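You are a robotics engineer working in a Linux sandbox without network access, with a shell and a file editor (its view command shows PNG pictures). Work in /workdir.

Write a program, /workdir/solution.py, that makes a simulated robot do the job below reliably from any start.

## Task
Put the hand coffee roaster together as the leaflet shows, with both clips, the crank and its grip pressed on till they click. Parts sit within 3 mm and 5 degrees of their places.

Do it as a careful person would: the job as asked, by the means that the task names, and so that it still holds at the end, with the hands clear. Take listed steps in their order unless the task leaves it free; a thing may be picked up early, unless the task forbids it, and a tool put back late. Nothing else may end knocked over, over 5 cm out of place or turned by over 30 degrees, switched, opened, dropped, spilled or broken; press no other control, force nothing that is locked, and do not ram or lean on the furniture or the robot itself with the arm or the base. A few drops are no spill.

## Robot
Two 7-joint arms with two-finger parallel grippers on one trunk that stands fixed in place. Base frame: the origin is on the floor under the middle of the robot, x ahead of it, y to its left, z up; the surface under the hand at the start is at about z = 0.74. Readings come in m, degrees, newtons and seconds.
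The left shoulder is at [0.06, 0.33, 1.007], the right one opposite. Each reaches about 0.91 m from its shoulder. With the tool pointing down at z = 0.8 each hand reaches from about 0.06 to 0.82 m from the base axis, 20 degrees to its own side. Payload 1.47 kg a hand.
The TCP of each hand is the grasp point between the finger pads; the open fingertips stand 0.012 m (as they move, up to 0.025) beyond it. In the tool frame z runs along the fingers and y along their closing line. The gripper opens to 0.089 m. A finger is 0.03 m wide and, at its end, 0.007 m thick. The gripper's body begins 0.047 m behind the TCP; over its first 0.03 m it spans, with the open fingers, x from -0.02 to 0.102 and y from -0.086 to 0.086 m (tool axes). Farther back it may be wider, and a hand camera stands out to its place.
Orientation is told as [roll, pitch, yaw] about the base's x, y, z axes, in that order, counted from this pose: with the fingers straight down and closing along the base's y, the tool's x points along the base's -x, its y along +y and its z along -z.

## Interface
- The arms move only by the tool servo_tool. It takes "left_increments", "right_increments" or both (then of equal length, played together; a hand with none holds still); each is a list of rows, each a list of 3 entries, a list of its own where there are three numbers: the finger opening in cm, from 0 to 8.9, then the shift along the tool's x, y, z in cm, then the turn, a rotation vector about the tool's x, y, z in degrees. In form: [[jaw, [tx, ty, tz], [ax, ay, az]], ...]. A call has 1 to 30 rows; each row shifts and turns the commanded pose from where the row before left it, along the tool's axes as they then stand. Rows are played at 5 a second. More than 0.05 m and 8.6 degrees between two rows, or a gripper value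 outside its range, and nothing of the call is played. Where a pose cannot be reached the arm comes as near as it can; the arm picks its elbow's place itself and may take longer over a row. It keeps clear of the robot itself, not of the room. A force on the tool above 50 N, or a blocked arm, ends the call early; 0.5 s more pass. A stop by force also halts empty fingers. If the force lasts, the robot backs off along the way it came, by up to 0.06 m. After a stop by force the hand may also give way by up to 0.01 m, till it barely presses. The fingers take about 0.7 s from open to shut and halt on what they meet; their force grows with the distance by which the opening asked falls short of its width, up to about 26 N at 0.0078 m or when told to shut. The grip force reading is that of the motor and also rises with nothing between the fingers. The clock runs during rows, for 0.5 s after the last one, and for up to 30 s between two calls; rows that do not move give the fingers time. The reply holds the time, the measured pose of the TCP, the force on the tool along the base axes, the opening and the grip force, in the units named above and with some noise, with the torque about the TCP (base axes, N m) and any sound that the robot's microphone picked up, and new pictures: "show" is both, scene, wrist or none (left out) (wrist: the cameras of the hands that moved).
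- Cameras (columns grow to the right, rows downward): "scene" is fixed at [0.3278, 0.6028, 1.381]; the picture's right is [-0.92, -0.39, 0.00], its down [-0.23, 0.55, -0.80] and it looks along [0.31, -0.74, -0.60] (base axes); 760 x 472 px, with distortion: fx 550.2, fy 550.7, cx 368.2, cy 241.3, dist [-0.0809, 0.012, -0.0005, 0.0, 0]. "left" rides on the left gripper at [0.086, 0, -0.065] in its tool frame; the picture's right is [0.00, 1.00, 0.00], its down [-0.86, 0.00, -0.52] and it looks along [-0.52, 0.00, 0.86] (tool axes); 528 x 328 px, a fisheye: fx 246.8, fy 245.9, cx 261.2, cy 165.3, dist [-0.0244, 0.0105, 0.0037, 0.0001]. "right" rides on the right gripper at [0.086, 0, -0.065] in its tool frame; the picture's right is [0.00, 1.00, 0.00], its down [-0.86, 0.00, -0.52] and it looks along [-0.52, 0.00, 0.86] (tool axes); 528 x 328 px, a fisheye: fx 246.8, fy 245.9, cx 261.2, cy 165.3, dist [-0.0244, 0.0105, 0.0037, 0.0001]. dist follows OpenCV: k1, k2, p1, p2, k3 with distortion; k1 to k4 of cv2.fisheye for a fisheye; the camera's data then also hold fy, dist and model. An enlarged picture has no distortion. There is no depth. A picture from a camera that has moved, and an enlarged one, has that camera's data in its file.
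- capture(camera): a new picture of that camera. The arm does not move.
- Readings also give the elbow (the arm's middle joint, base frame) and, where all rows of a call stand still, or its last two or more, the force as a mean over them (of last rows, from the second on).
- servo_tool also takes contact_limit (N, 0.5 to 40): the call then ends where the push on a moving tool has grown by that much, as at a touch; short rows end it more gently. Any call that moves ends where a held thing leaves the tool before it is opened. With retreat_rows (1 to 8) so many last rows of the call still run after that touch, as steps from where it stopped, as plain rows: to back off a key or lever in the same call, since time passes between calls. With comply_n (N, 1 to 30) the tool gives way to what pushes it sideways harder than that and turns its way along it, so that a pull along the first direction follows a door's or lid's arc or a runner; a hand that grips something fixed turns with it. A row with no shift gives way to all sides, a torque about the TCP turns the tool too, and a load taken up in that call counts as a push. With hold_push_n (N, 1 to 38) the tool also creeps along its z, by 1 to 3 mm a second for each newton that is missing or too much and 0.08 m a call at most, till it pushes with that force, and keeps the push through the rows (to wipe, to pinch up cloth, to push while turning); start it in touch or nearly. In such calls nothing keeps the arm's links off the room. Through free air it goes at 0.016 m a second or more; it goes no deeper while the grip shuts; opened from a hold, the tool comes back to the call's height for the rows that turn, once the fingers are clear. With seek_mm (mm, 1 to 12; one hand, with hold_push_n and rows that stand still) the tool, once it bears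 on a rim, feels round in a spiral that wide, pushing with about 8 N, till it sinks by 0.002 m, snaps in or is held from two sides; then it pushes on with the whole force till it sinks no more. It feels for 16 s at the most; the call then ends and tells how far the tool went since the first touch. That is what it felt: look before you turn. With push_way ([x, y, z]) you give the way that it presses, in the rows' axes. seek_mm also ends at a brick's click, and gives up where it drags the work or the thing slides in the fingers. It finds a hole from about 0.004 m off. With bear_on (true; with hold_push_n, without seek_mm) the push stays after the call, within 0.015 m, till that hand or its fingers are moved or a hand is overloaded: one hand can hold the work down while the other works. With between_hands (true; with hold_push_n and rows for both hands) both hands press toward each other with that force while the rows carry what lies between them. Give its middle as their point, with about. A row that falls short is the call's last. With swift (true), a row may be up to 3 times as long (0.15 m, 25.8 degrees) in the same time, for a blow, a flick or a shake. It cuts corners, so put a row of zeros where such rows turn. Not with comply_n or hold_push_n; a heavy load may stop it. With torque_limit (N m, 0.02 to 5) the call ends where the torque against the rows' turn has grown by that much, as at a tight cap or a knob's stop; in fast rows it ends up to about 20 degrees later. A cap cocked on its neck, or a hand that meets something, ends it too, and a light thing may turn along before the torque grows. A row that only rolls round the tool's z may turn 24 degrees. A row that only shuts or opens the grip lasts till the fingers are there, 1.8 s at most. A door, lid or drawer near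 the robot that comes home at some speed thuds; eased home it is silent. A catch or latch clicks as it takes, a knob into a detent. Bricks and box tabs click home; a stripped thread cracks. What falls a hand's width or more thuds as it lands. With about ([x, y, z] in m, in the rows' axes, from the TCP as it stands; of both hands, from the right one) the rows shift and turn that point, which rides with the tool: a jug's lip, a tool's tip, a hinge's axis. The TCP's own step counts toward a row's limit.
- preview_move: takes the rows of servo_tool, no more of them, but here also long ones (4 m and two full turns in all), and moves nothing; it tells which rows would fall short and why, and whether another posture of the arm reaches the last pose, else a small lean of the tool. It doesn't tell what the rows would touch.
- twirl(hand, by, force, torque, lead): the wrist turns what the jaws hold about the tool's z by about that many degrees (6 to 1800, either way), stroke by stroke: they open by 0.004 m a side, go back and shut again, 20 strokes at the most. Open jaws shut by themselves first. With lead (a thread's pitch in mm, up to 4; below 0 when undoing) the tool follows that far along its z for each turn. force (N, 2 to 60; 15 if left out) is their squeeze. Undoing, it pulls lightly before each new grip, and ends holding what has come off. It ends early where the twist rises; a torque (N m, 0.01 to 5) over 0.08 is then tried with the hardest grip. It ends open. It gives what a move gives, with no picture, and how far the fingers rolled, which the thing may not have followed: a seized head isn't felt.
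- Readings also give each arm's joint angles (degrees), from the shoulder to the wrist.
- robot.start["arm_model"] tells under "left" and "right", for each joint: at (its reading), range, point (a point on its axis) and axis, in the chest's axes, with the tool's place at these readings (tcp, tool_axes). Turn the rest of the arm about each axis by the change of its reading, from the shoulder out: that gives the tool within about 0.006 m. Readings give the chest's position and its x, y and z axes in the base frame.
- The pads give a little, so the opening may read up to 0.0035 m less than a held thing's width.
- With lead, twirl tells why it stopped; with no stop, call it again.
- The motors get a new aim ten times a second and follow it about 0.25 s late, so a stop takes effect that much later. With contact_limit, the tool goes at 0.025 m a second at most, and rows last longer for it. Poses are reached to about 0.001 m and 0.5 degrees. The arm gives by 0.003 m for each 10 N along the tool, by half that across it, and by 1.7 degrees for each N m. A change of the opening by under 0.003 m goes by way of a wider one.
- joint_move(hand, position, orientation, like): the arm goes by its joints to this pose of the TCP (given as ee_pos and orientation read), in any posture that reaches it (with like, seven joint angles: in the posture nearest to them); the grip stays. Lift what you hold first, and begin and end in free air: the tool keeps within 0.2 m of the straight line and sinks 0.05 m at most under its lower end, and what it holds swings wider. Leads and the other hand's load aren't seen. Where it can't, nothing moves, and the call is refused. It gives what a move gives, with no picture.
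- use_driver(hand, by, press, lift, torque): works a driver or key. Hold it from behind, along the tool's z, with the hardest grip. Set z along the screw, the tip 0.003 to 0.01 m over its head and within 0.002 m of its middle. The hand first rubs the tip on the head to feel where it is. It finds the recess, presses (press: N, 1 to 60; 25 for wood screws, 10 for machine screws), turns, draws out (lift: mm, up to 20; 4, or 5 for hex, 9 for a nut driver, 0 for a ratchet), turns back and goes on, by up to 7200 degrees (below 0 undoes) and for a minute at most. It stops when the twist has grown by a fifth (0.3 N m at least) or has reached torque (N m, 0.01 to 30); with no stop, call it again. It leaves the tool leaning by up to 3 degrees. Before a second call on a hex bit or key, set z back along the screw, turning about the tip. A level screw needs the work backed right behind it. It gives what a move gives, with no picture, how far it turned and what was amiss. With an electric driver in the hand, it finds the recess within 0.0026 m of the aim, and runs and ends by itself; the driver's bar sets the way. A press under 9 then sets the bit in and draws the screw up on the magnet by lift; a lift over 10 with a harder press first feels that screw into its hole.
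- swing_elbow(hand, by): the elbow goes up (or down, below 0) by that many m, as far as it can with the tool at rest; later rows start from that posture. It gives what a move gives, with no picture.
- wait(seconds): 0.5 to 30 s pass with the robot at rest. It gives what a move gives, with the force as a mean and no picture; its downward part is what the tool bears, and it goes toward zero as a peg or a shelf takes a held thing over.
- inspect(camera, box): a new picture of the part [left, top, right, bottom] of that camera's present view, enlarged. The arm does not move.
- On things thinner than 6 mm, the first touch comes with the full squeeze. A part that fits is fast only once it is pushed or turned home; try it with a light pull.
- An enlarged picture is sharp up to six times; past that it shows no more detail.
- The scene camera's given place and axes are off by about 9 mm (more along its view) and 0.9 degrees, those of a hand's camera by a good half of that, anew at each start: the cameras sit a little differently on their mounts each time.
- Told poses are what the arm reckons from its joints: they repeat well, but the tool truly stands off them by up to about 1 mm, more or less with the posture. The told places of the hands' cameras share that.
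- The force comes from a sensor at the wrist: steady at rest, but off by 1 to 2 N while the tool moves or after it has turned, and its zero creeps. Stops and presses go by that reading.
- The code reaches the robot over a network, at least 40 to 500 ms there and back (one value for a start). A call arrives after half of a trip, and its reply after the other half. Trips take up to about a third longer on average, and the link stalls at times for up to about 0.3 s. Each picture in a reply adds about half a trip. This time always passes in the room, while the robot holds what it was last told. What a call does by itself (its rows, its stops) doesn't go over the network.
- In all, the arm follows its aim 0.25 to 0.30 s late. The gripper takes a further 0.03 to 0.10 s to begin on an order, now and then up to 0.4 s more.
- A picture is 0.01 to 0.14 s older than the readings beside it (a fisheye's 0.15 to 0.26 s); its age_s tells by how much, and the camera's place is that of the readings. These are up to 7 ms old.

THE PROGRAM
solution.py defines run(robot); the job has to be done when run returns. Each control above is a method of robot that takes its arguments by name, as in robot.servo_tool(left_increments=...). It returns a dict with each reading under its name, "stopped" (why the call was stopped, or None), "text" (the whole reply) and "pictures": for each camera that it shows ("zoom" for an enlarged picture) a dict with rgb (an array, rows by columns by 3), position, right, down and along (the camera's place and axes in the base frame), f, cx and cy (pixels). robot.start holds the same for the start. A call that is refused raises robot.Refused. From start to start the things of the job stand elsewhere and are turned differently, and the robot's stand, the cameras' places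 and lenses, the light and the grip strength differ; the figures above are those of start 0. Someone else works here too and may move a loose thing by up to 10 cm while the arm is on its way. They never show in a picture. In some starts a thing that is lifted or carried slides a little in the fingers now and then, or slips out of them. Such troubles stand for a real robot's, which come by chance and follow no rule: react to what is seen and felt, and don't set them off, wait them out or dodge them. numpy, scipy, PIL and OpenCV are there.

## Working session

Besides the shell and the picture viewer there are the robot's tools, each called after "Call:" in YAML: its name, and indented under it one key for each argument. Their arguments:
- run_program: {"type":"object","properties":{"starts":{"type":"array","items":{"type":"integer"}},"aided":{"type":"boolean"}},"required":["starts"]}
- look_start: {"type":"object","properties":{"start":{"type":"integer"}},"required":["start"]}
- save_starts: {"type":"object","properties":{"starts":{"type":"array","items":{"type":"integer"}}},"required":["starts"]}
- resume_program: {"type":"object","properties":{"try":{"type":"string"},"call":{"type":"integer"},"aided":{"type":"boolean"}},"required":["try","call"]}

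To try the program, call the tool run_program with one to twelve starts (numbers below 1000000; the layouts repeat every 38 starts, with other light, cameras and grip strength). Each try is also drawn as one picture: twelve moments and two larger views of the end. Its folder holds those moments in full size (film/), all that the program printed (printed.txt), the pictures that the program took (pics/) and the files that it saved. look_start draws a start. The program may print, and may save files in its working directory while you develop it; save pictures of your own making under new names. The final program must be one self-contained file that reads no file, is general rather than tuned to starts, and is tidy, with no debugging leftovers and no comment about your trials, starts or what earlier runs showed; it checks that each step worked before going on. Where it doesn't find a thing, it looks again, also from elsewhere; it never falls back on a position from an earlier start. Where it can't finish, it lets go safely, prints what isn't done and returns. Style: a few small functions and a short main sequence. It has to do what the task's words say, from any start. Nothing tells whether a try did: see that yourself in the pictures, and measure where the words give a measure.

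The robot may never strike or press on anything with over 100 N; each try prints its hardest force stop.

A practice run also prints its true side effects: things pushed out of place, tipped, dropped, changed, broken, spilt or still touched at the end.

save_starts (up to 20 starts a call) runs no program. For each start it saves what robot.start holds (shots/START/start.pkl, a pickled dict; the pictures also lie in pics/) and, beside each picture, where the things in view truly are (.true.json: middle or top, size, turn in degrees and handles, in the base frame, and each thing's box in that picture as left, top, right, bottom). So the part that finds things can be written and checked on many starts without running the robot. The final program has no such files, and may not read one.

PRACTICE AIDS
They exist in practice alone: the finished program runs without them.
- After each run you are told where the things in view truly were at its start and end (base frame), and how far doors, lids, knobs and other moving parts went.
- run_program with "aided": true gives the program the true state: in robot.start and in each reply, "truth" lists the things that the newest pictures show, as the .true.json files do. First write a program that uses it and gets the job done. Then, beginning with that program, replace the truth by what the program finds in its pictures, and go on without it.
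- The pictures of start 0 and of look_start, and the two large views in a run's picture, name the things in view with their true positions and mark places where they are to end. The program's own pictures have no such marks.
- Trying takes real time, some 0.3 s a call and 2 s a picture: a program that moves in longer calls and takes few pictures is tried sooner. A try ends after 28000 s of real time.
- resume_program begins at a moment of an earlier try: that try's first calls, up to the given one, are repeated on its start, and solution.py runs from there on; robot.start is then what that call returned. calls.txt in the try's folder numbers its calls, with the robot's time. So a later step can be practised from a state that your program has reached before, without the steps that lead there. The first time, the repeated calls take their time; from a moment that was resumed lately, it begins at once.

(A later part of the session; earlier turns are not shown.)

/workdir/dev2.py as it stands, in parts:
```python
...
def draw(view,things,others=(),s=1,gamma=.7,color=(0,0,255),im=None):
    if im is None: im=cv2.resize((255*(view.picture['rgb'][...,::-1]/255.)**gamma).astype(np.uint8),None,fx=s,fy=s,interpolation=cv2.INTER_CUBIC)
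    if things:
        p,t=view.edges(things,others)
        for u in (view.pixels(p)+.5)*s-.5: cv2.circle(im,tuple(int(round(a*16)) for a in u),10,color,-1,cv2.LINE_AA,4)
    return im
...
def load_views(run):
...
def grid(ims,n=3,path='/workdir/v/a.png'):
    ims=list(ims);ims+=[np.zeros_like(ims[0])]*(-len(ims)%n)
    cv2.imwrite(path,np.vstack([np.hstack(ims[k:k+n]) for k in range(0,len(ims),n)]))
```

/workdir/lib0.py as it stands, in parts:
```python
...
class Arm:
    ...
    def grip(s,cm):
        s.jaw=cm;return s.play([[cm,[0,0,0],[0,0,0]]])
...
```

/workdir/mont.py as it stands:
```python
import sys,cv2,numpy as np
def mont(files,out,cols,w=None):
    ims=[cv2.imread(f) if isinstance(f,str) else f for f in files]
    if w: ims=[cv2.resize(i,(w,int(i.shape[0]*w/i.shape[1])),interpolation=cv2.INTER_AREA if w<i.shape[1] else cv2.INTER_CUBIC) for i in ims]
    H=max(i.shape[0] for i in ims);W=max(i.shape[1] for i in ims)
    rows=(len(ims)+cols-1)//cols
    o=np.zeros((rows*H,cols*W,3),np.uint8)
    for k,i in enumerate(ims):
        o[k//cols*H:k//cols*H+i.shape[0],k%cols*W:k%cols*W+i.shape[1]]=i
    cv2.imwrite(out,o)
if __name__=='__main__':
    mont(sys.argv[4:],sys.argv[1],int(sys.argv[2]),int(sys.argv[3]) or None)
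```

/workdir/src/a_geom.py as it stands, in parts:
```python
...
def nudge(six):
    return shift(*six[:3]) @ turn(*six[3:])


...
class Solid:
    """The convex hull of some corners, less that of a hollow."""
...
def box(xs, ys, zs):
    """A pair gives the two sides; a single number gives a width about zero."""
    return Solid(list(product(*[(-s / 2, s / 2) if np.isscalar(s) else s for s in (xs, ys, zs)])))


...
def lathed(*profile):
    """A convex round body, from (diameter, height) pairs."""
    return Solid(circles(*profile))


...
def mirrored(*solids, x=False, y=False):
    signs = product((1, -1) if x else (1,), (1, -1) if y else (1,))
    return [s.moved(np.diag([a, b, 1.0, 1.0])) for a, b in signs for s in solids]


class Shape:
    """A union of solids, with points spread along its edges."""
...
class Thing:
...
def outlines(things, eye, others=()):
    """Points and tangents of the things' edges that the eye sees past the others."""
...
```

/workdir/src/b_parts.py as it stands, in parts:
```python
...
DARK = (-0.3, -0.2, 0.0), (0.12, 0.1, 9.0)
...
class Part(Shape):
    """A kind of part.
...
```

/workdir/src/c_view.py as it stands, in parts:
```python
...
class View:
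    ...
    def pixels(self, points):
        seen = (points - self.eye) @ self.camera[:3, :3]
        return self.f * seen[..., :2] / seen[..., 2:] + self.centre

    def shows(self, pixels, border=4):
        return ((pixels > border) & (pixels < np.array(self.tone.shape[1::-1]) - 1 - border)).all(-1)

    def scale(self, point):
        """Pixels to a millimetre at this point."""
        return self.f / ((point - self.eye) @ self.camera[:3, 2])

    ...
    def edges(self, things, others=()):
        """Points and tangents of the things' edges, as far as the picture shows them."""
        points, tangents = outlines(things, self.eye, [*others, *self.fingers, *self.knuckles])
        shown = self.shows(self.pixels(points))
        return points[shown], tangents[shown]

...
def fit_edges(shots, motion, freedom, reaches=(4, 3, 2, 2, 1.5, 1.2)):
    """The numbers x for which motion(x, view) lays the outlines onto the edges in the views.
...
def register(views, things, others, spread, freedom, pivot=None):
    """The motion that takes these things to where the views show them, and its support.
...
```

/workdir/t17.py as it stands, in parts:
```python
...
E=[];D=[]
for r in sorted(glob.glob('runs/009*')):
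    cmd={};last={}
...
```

```bash
cd /workdir
cat > t22.py <<'E'
from dev2 import *
from scipy.optimize import minimize
import sys
which=sys.argv[1]
B={'clip':(lambda p:[box(p[0],p[1],(p[2],p[3])),*mirrored(Solid([(x,y,z) for x in(-p[0]/2,p[0]/2) for y,z in((4.5,p[2]),(p[1]/2,p[2]),(p[1]/2,p[4]),(p[1]/2-p[5],0),(5.5,0),(4.5,p[4]))]),y=True)],[43.6,15.5,8.5,17.8,1.6,1.4]),
'grip':(lambda p:[lathed((p[0],0),(p[0],p[1])),lathed((p[0],p[1]),(p[2],p[3]),(p[2],p[4]),(p[5],p[6]))],[16,5,22,12,33,15,36.5])}
mk,p0=B[which];data=[]
for r in sorted(glob.glob('runs/009*')):
    for v in load_views(r[5:]):
        c=[t for t in v.things if t.shape.name==which and t.holder is None and t is not v.held and v.shows(v.pixels(t.corners)).all() and 2.0<v.scale(t.middle)]
        for t in c:
            tw=0 if t.shape.round else 5
            sh=Part(which,DARK,2,[],mk(p0));u=Thing(sh,t.pose);m,s=register([v],[u],[o for o in v.things if o is not t],(4,4,0,0,0,tw),(2,2,0,0,0,tw))
            if s>.3 and len(v.edges([u],[o for o in v.things if o is not t])[0])>.9*len(outlines([u],v.eye)[0]): data.append((v,m@t.pose,s))
data=sorted(data,key=lambda d:-d[0].scale(d[1][:3,3]))[:14];print(len(data),[(round(d[0].scale(d[1][:3,3]),1),round(d[2],2)) for d in data])
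def fit(sh,v,pose,re):
    u=Thing(sh,pose);x,s=fit_edges([(v,*v.edges([u]))],lambda x,_:pose@nudge(x)@inv(pose),(1,1,.3,0,0,1),re);return s,pose@nudge(x)
def cost(p,re): 
    sh=Shape(*mk(p));return -np.mean([fit(sh,v,pose,re)[0] for v,pose,_ in data])
p=np.array(p0,float)
for re,st in (((3,2.5),.8),((2,1.5),.4),((2,1.5),.2)):
    best=cost(p,re)
    for _ in range(2):
        for i in range(len(p)):
            for sg in (1,-1):
                while True:
                    q=p.copy();q[i]+=sg*st;c=cost(q,re)
                    if c<best-1e-3: p,best=q,c
                    else: break
    print(p,round(best,3))
sh=Shape(*mk(p));ims=[]
for v,pose,_ in data[:12:2]:
    t=Thing(sh,fit(sh,v,pose,(3,2,1.5))[1]);k=7/v.scale(t.middle);c=(v.pixels(t.middle)*k).astype(int)+200
    ims.append(np.pad(draw(v,[t],s=k),((200,200),(200,200),(0,0)))[c[1]-170:c[1]+170,c[0]-170:c[0]+170])
grid(ims,6,f'v/{which}.png')
E
export OMP_NUM_THREADS=1 OPENBLAS_NUM_THREADS=1; (python3 t22.py clip >o1.txt 2>&1 & python3 t22.py grip > o2.txt 2>&1; wait); sed 's/np.float[0-9]*//g' o1.txt o2.txt; python3 -c "
import cv2,numpy as np
cv2.imwrite('v/a.png',np.vstack([cv2.imread(f'v/{k}.png') for k in ('clip','grip')]))"
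```

```text
14 [((6.5), (0.56)), ((6.2), (0.56)), ((6.1), (0.63)), ((6.1), (0.55)), ((6.1), (0.68)), ((6.1), (0.7)), ((6.1), (0.57)), ((6.0), (0.8)), ((5.9), (0.5)), ((5.8), (0.84)), ((3.7), (0.8)), ((2.2), (0.62)), ((2.1), (0.56)), ((2.0), (0.69))]
[43.6 15.5  8.5 17.8  1.6  2.2] -0.791
[43.6 15.5  8.9 17.8  1.6  2.2] -0.726
[43.4 15.5  8.9 17.8  1.6  2.2] -0.733
6 [((6.3), (0.44)), ((6.3), (0.43)), ((6.3), (0.4)), ((6.0), (0.49)), ((6.0), (0.45)), ((2.0), (0.72))]
[16.8  8.2 22.  12.  33.  15.  36.5] -0.702
[16.8  8.2 22.  12.  32.6 15.  36.5] -0.644
[17.   8.2 22.  12.  32.6 15.  36.5] -0.645
```

View /workdir/v/a.png

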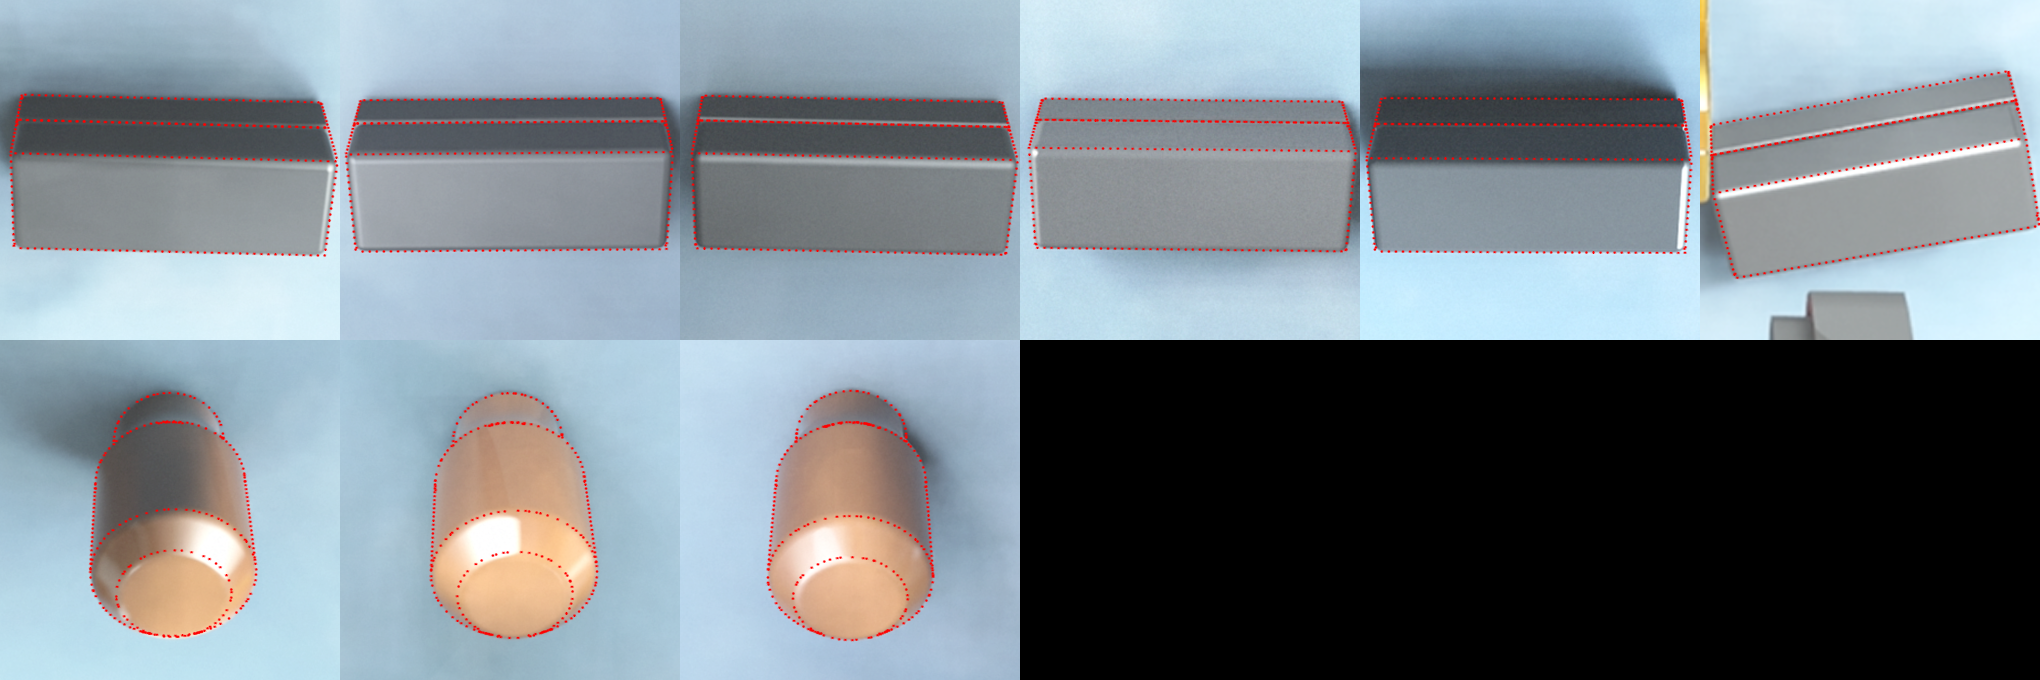

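```bash
cd /workdir && ls && wc -l src/*.py && cat build.sh
```

```text
__pycache__
base1.pkl
build.sh
cal1.pkl
dev.py
dev2.py
fing.pkl
fing2.pkl
lg.sh
lib0.py
mk.py
mont.py
o1.pkl
o1.txt
o2.pkl
o2.txt
old
pics
prog.py
runs
shots
solution.py
src
start0
t1.py
t10.py
t11.py
t12.py
t13.py
t14.py
t15.py
t16.py
t17.py
t18.py
t19.py
t2.py
t20.py
t21.py
t22.py
t3.py
t4.py
t5.py
t6.py
t7.py
t8.py
t9.py
v
  233 src/a_geom.py
  109 src/b_parts.py
  151 src/c_view.py
  133 src/d_find.py
  176 src/e_hand.py
   80 src/f_plan.py
  331 src/g_steps.py
   14 src/h_main.py
  171 src/z_dev.py
 1398 total
#!/bin/bash
# build.sh [final | state.pkl [until]]
cd /workdir
if [ "$1" = final ]; then cat src/[a-h]_*.py > solution.py; else
cat src/[a-h]_*.py src/z_dev.py > solution.py
echo "_RESUME, _UNTIL = '$1', ${2:-None}" >> solution.py; fi
python3 -m py_compile solution.py && python3 -m pyflakes solution.py 2>/dev/null | head
```

```bash
cd /workdir && cat src/a_geom.py src/b_parts.py
```

```text
"""Assembles the hand coffee roaster of the leaflet, guided by the two hand cameras.

Lengths are in millimetres and angles in degrees; poses are 4 x 4 matrices in the base frame.
"""
from dataclasses import dataclass
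from functools import lru_cache
from itertools import product

import cv2
import numpy as np
from numpy.linalg import inv, norm
from scipy.ndimage import maximum_filter1d
from scipy.optimize import least_squares
from scipy.spatial import ConvexHull
from scipy.spatial.transform import Rotation

TABLE = 740.0


class Trouble(Exception):
    """A step that did not work out."""


# ---------------------------------------------------------------- poses

def frame(origin=(0, 0, 0), axes=np.eye(3)):
    pose = np.eye(4)
    pose[:3, :3], pose[:3, 3] = axes, origin
    return pose


def shift(x=0.0, y=0.0, z=0.0):
    return frame((x, y, z))


def turn(x=0.0, y=0.0, z=0.0):
    """The pose that turns by this rotation vector."""
    return frame(axes=cv2.Rodrigues(np.radians([x, y, z], dtype=float))[0])


def nudge(six):
    return shift(*six[:3]) @ turn(*six[3:])


def offset(pose):
    """The six numbers that nudge() would need for this pose."""
    return np.r_[pose[:3, 3], Rotation.from_matrix(pose[:3, :3]).as_rotvec(degrees=True)]


def apply(pose, points):
    """The points as moved by a pose, or by each of a stack of poses."""
    origin = pose[:3, 3] if pose.ndim == 2 else pose[..., None, :3, 3]
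    return np.asarray(points) @ pose[..., :3, :3].swapaxes(-1, -2) + origin


def heading(pose):
    return np.degrees(np.arctan2(pose[1, 0], pose[0, 0]))


def unit(vectors):
    return vectors / (norm(vectors, axis=-1, keepdims=True) + 1e-9)


def dot(a, b):
    return (a * b).sum(-1)


def angle(a, b):
    return np.degrees(np.arccos(np.clip(dot(a, b), -1, 1)))


def steps_between(a, b, pace):
    """Poses that lead straight from a to b, at most this far and 8 degrees apart."""
    six = offset(inv(a) @ b)
    count = int(max(norm(six[:3]) / pace, norm(six[3:]) / 8.3)) + 1
    return [a @ nudge(six * k / count) for k in range(1, count + 1)]


DOWN = turn(y=180)


# ---------------------------------------------------------------- solid models

def hull_planes(hull):
    return hull.equations[np.unique(hull.equations.round(4), axis=0, return_index=True)[1]]


def hull_edges(hull):
    """Rows of: start, end, and the normals of the two faces that meet there."""
    normals = hull.equations[:, :3]
    return np.array([[*hull.points[np.delete(hull.simplices[a], k)], normals[a], normals[b]]
                     for a, around in enumerate(hull.neighbors) for k, b in enumerate(around)
                     if a < b and normals[a] @ normals[b] < 0.9999])


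def span_inside(planes, starts, ways, margin):
    """Where the rays enter and leave a convex body that is grown by the margin."""
    room = margin - planes[:, 3] - starts @ planes[:, :3].T
    slope = ways @ planes[:, :3].T + 1e-12
    reach = room / slope
    return np.where(slope < 0, reach, 0).max(1), np.where(slope > 0, reach, np.inf).min(1)


class Solid:
    """The convex hull of some corners, less that of a hollow."""

    def __init__(self, corners, hollow=None):
        self.corners, self.hollow_corners = np.array(corners, float), hollow
        hulls = [ConvexHull(c) for c in (corners, hollow) if c is not None]
        self.planes, *self.hollows = [hull_planes(h) for h in hulls]
        self.edges = np.concatenate([hull_edges(h) for h in hulls])

    def moved(self, pose):
        hollow = self.hollow_corners
        return Solid(apply(pose, self.corners), None if hollow is None else apply(pose, hollow))

    def hides(self, points, ways):
        enter, leave = span_inside(self.planes, points, ways, -0.15)
        hit = enter < leave
        for planes in self.hollows:
            first, last = span_inside(planes, points, ways, 0.15)
            hit &= (first > enter) | (last < leave)
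        return hit

    def distance(self, points):
        outer, *inner = [(points @ p[:, :3].T + p[:, 3]).max(1) for p in (self.planes, *self.hollows)]
        return np.max([outer, *[-d for d in inner]], axis=0)

    def first_hit(self, starts, way):
        """How far each ray goes before it meets the solid."""
        enter, leave = span_inside(self.planes, starts, way, 0)
        for planes in self.hollows:
            first, last = span_inside(planes, starts, way, 0.01)
            enter = np.where((first <= enter) & (enter < last), last, enter)
        return np.where(enter < leave, enter, np.inf)


def box(xs, ys, zs):
    """A pair gives the two sides; a single number gives a width about zero."""
    return Solid(list(product(*[(-s / 2, s / 2) if np.isscalar(s) else s for s in (xs, ys, zs)])))


def circles(*profile):
    angles = np.linspace(0, 2 * np.pi, 40, endpoint=False)
    return [(d / 2 * np.cos(a), d / 2 * np.sin(a), z) for d, z in profile for a in angles]


def disc(diameter, low, high, bore=None, floor=None):
    hollow = circles((bore, floor or low), (bore, high)) if bore else None
    return Solid(circles((diameter, low), (diameter, high)), hollow)


def lathed(*profile):
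    """A convex round body, from (diameter, height) pairs."""
    return Solid(circles(*profile))


def plate(outline, thickness):
    return Solid([(x, y, z) for x, z in outline for y in (-thickness / 2, thickness / 2)])


def mirrored(*solids, x=False, y=False):
    signs = product((1, -1) if x else (1,), (1, -1) if y else (1,))
    return [s.moved(np.diag([a, b, 1.0, 1.0])) for a, b in signs for s in solids]


class Shape:
    """A union of solids, with points spread along its edges."""

    def __init__(self, *solids):
        self.solids = solids
        self.corners = np.concatenate([s.corners for s in solids])
        self.low, self.high = self.corners.min(0), self.corners.max(0)
        self.middle, self.radius = (self.low + self.high) / 2, norm(self.high - self.low) / 2
        edges = np.concatenate([s.edges for s in solids])
        lengths = norm(edges[:, 1] - edges[:, 0], axis=1)
        ends = np.cumsum(lengths)
        marks = np.arange(0.2, ends[-1], self.radius / 25)
        k = np.searchsorted(ends, marks)
        self.tangents = (edges[k, 1] - edges[k, 0]) / lengths[k, None]
        self.points = edges[k, 1] - self.tangents * (ends[k] - marks)[:, None]
        self.normals = edges[k, 2:]
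        self.sharp = (edges[k, 2] * edges[k, 3]).sum(1) < 0.85

    def hides(self, points, eye):
        return np.any([s.hides(points, eye - points) for s in self.solids], axis=0)

    def distance(self, points):
        return np.min([s.distance(points) for s in self.solids], axis=0)

    def outline(self, eye):
        """Points and tangents of the edges that an eye at this place sees."""
        facing = np.einsum('nij,nj->ni', self.normals, eye - self.points) > 0
        k = np.flatnonzero(self.sharp | (facing[:, 0] != facing[:, 1]))
        k = k[~self.hides(self.points[k], eye)]
        return self.points[k], self.tangents[k]


@dataclass(eq=False)
class Thing:
    shape: Shape
    pose: np.ndarray
    holder: 'Thing' = None

    @property
    def middle(self):
        return apply(self.pose, self.shape.middle)

    @property
    def corners(self):
        return apply(self.pose, self.shape.corners)

    def moved(self, motion):
        return Thing(self.shape, motion @ self.pose)

    def hides(self, points, eye):
        near = norm(np.cross(unit(points - eye), self.middle - eye), axis=1) < self.shape.radius
        if near.any():
            near[near] = self.shape.hides(apply(inv(self.pose), points[near]), apply(inv(self.pose), eye))
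        return near


def outlines(things, eye, others=()):
    """Points and tangents of the things' edges that the eye sees past the others."""
    found = []
    for thing in things:
        points, tangents = thing.shape.outline(apply(inv(thing.pose), eye))
        points, tangents = apply(thing.pose, points), tangents @ thing.pose[:3, :3].T
        seen = np.ones(len(points), bool)
        for other in {*things, *others} - {thing}:
            seen[seen] = ~other.hides(points[seen], eye)
        found.append(np.hstack([points, tangents])[seen])
    return np.hsplit(np.concatenate(found), 2)


# ---------------------------------------------------------------- the kit

# Colours: the lowest and the highest warmth (red over blue), redness (red over green) and brightness.
DARK = (-0.3, -0.2, 0.0), (0.12, 0.1, 9.0)
PALE = (-0.2, -0.2, 4.9), (0.25, 0.12, 9.0)
BRASS = (0.2, -0.2, 0.0), (9.0, 0.3, 9.0)
BROWN = (0.15, 0.1, 0.0), (9.0, 0.7, 9.0)
WARM = (0.12, -0.2, 0.0), (9.0, 9.0, 9.0)


class Part(Shape):
    """A kind of part.

    turns: in how many turns about its z it is the same. pinches: where the fingers can take it, as
    (a pose whose y is the closing line, width). load: the (part, pose) pairs that it holds at first.
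    """

    def __init__(self, name, colour, turns, pinches, solids, load=()):
        super().__init__(*solids)
        self.name, self.colour, self.pinches, self.load = name, colour, pinches, load
        self.round = turns > 2
        self.symmetries = np.array([turn(z=360 * k / turns) for k in range(turns)])


ROUND, ACROSS, OUTWARD = 24, turn(z=90), turn(y=90)
BASE = Part('base', DARK, 2, [(shift(z=18), 82.2)],
            [box(159, 93, (0.5, 10)),
             *mirrored(box((52.7, 57.3), 82.2, (10, 28)), box((66.5, 70.9), 82.2, (10, 28)), x=True),
             *mirrored(box((57.3, 66.5), (36.6, 41.1), (10, 28)), x=True, y=True),
             *mirrored(box(105.4, (30.1, 33.4), (10, 21.6)), box(105.4, (37.4, 41.1), (10, 21.6)), y=True)])
PAN = Part('chaff pan', PALE, 2, [(shift(z=19), 58), (shift(50.5, 0, 19) @ ACROSS, 2)],
           [Solid(box(103, 58, (0, 22)).corners, box(99, 54, (3, 22)).corners), disc(50, 3, 9, bore=46.6)])
CUP = Part('burner cup', BRASS, ROUND, [(shift(z=25), 44)], [disc(44, 0, 28, bore=38, floor=3)])
WICK = Part('wick', PALE, ROUND, [(shift(z=14), 32.8)], [lathed((30, 0), (32.8, 1.5), (32.8, 17))])
RING = Part('flame ring', DARK, ROUND, [(shift(z=12), 43.8)],
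            [disc(34.5, 0, 6, bore=25), disc(43.8, 6, 14, bore=25)])
LID = Part('snuffer lid', BROWN, ROUND, [(shift(z=18.5), 15.9)],
           [disc(22, 0, 6), disc(29.8, 6, 9), disc(12, 9, 12), disc(15.9, 12, 21.5)])
STAND = Part('stand', WARM, 2, [(shift(z=109), 8), (shift(z=105) @ ACROSS, 43.6)],
             [plate([(-36, 0), (36, 0), (36, 40), (21.8, 88.5), (-21.8, 88.5), (-36, 40)], 8),
              *mirrored(box((10.4, 21.8), 8, (88.5, 112)), x=True)])
SHIELD = Part('wind shield', BROWN, 2, [(shift(z=49), 3)], [box(104, 3, (0, 52))])
BEARING = Part('bearing block', BRASS, 2, [(shift(z=12.5), 15), (shift(z=12.5) @ ACROSS, 30)],
               [box(20, 15, (0, 4.5)),
                *mirrored(plate([(4.5, 4.5), (10, 4.5), (10, 15.5), (6, 15.5), (4.5, 12.5)], 15), x=True),
                *mirrored(box((10, 15), (4.8, 7.5), (0, 15.5)), x=True, y=True)])
DRUM = Part('drum', PALE, 1, [(turn(x=roll), 56) for roll in (0, -15, 15, -30, 30)],
            [s.moved(turn(y=90)) for s in (disc(56, -48, 48), disc(16, -53, 53), disc(7.8, -73, 72.5),
                                           disc(13, 72.5, 78.7), lathed((6.8, 78.7), (6.8, 90), (4.2, 92)))])
CLIP = Part('clip', DARK, 2, [(shift(z=15) @ ACROSS, 43.8), (shift(z=15), 15.7)],
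            [box(43.8, 15.7, (8.5, 18)), *mirrored(box(44, (4.5, 7.9), (0, 8.5)), y=True)])
CRANK = Part('crank', DARK, 1, [(shift(z=11) @ turn(z=yaw), 20) for yaw in (0, -30, 30)],
             [disc(20, 0, 14, bore=7.6), box((9, 45.8), 13.1, (0, 6)),
              lathed((7, 6), (7, 24), (5, 26)).moved(shift(38))])
GRIP = Part('grip', BROWN, ROUND, [(shift(z=30), 22.2)],
            [lathed((16, 0), (16.2, 3)), lathed((16.2, 3), (22.2, 11), (22.2, 33), (15, 37))])
RACK = Part('rack', WARM, 1, [],
            [box(110, (-69, 72), (0, 6)),
             *[box(110, ys, (6, 20)) for ys in ((-69, -59), (-55, -21), (-17, 14.5), (23.5, 52.5), (61.5, 72))]],
            load=[(part, shift(0, y, 6)) for part, y in ((SHIELD, -57), (SHIELD, -19), (STAND, 19), (STAND, 57))])
CRADLE = Part('cradle', WARM, 1, [], mirrored(box(88, (21, 30), (0, 12)), y=True), load=[(DRUM, shift(z=33))])
KIT = (BASE, RACK, CRADLE, PAN, CUP, WICK, RING, LID, GRIP, CRANK, BEARING, BEARING, CLIP, CLIP)


# ---------------------------------------------------------------- the gripper

def rounded(half_width, far, corner, ys):
    arc = np.radians(np.linspace(0, 90, 6))
    return Solid([(side * (half_width - corner + corner * np.cos(a)), y, z + way * corner * np.sin(a))
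                  for side in (1, -1) for way, z in ((1, far - corner), (-1, corner - 39.4))
                  for a in arc for y in ys])


FINGER = Shape(rounded(14.65, -2.05, 3, (0, 2.08)), rounded(15.2, 0, 4, (2.08, 7.23)))
KNUCKLE = Shape(Solid([(x, y, z) for x in (-12, 12) for y, z in ((7, -14), (15, -40), (42, -58), (2, -58))]))
MOUNT = frame((86, 0, -65), Rotation.from_matrix([[0, -.8563, -.5165], [1, 0, 0], [0, -.5165, .8563]]).as_matrix())


def fingertip(gap):
    """How far the fingertips stand beyond the TCP at this opening."""
    return np.sqrt(55 ** 2 - (gap / 2 - 8.9) ** 2) - 28.6


def fingers(tool, gap, shape=FINGER):
    return [Thing(shape, tool @ turn(z=side) @ shift(0, gap / 2, fingertip(gap))) for side in (0, 180)]


def lattice(xs, ys, zs, step):
    """Points on the faces of a box."""
    ticks = [np.linspace(low, high, int((high - low) / step) + 2) for low, high in (xs, ys, zs)]
    points = np.array(list(product(*ticks)))
    return points[((points == points.min(0)) | (points == points.max(0))).any(1)]


@lru_cache
def gripper(width, opening):
    """Points on the hand, in its own frame, that bound it while it shuts from this opening to this width."""
    finger = np.r_[lattice((-15.2, 15.2), (0, 1), (-39, 0), 5), lattice((-15.2, 15.2), (0, 1), (-58, -46), 8)]
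    outside = opening / 2 + np.interp(finger[:, 2], (-58, -39, -14, 0), (42, 16, 7.3, 7.3))
    finger[:, 1] = width / 2 + finger[:, 1] * (outside - width / 2)
    finger[:, 2] += fingertip(width)
    links = max(opening / 2 + 44, 60)
    return np.concatenate([finger, finger * (1, -1, 1),
                           lattice((-23, 23), (-links, links), (-77, -45), 12),
                           lattice((58, 107), (-28, 28), (-92, -44), 10),
                           lattice((-40, 60), (-62, 62), (-150, -77), 20),
                           lattice((-50, 50), (-50, 50), (-290, -150), 26)]).astype(np.float32)
```

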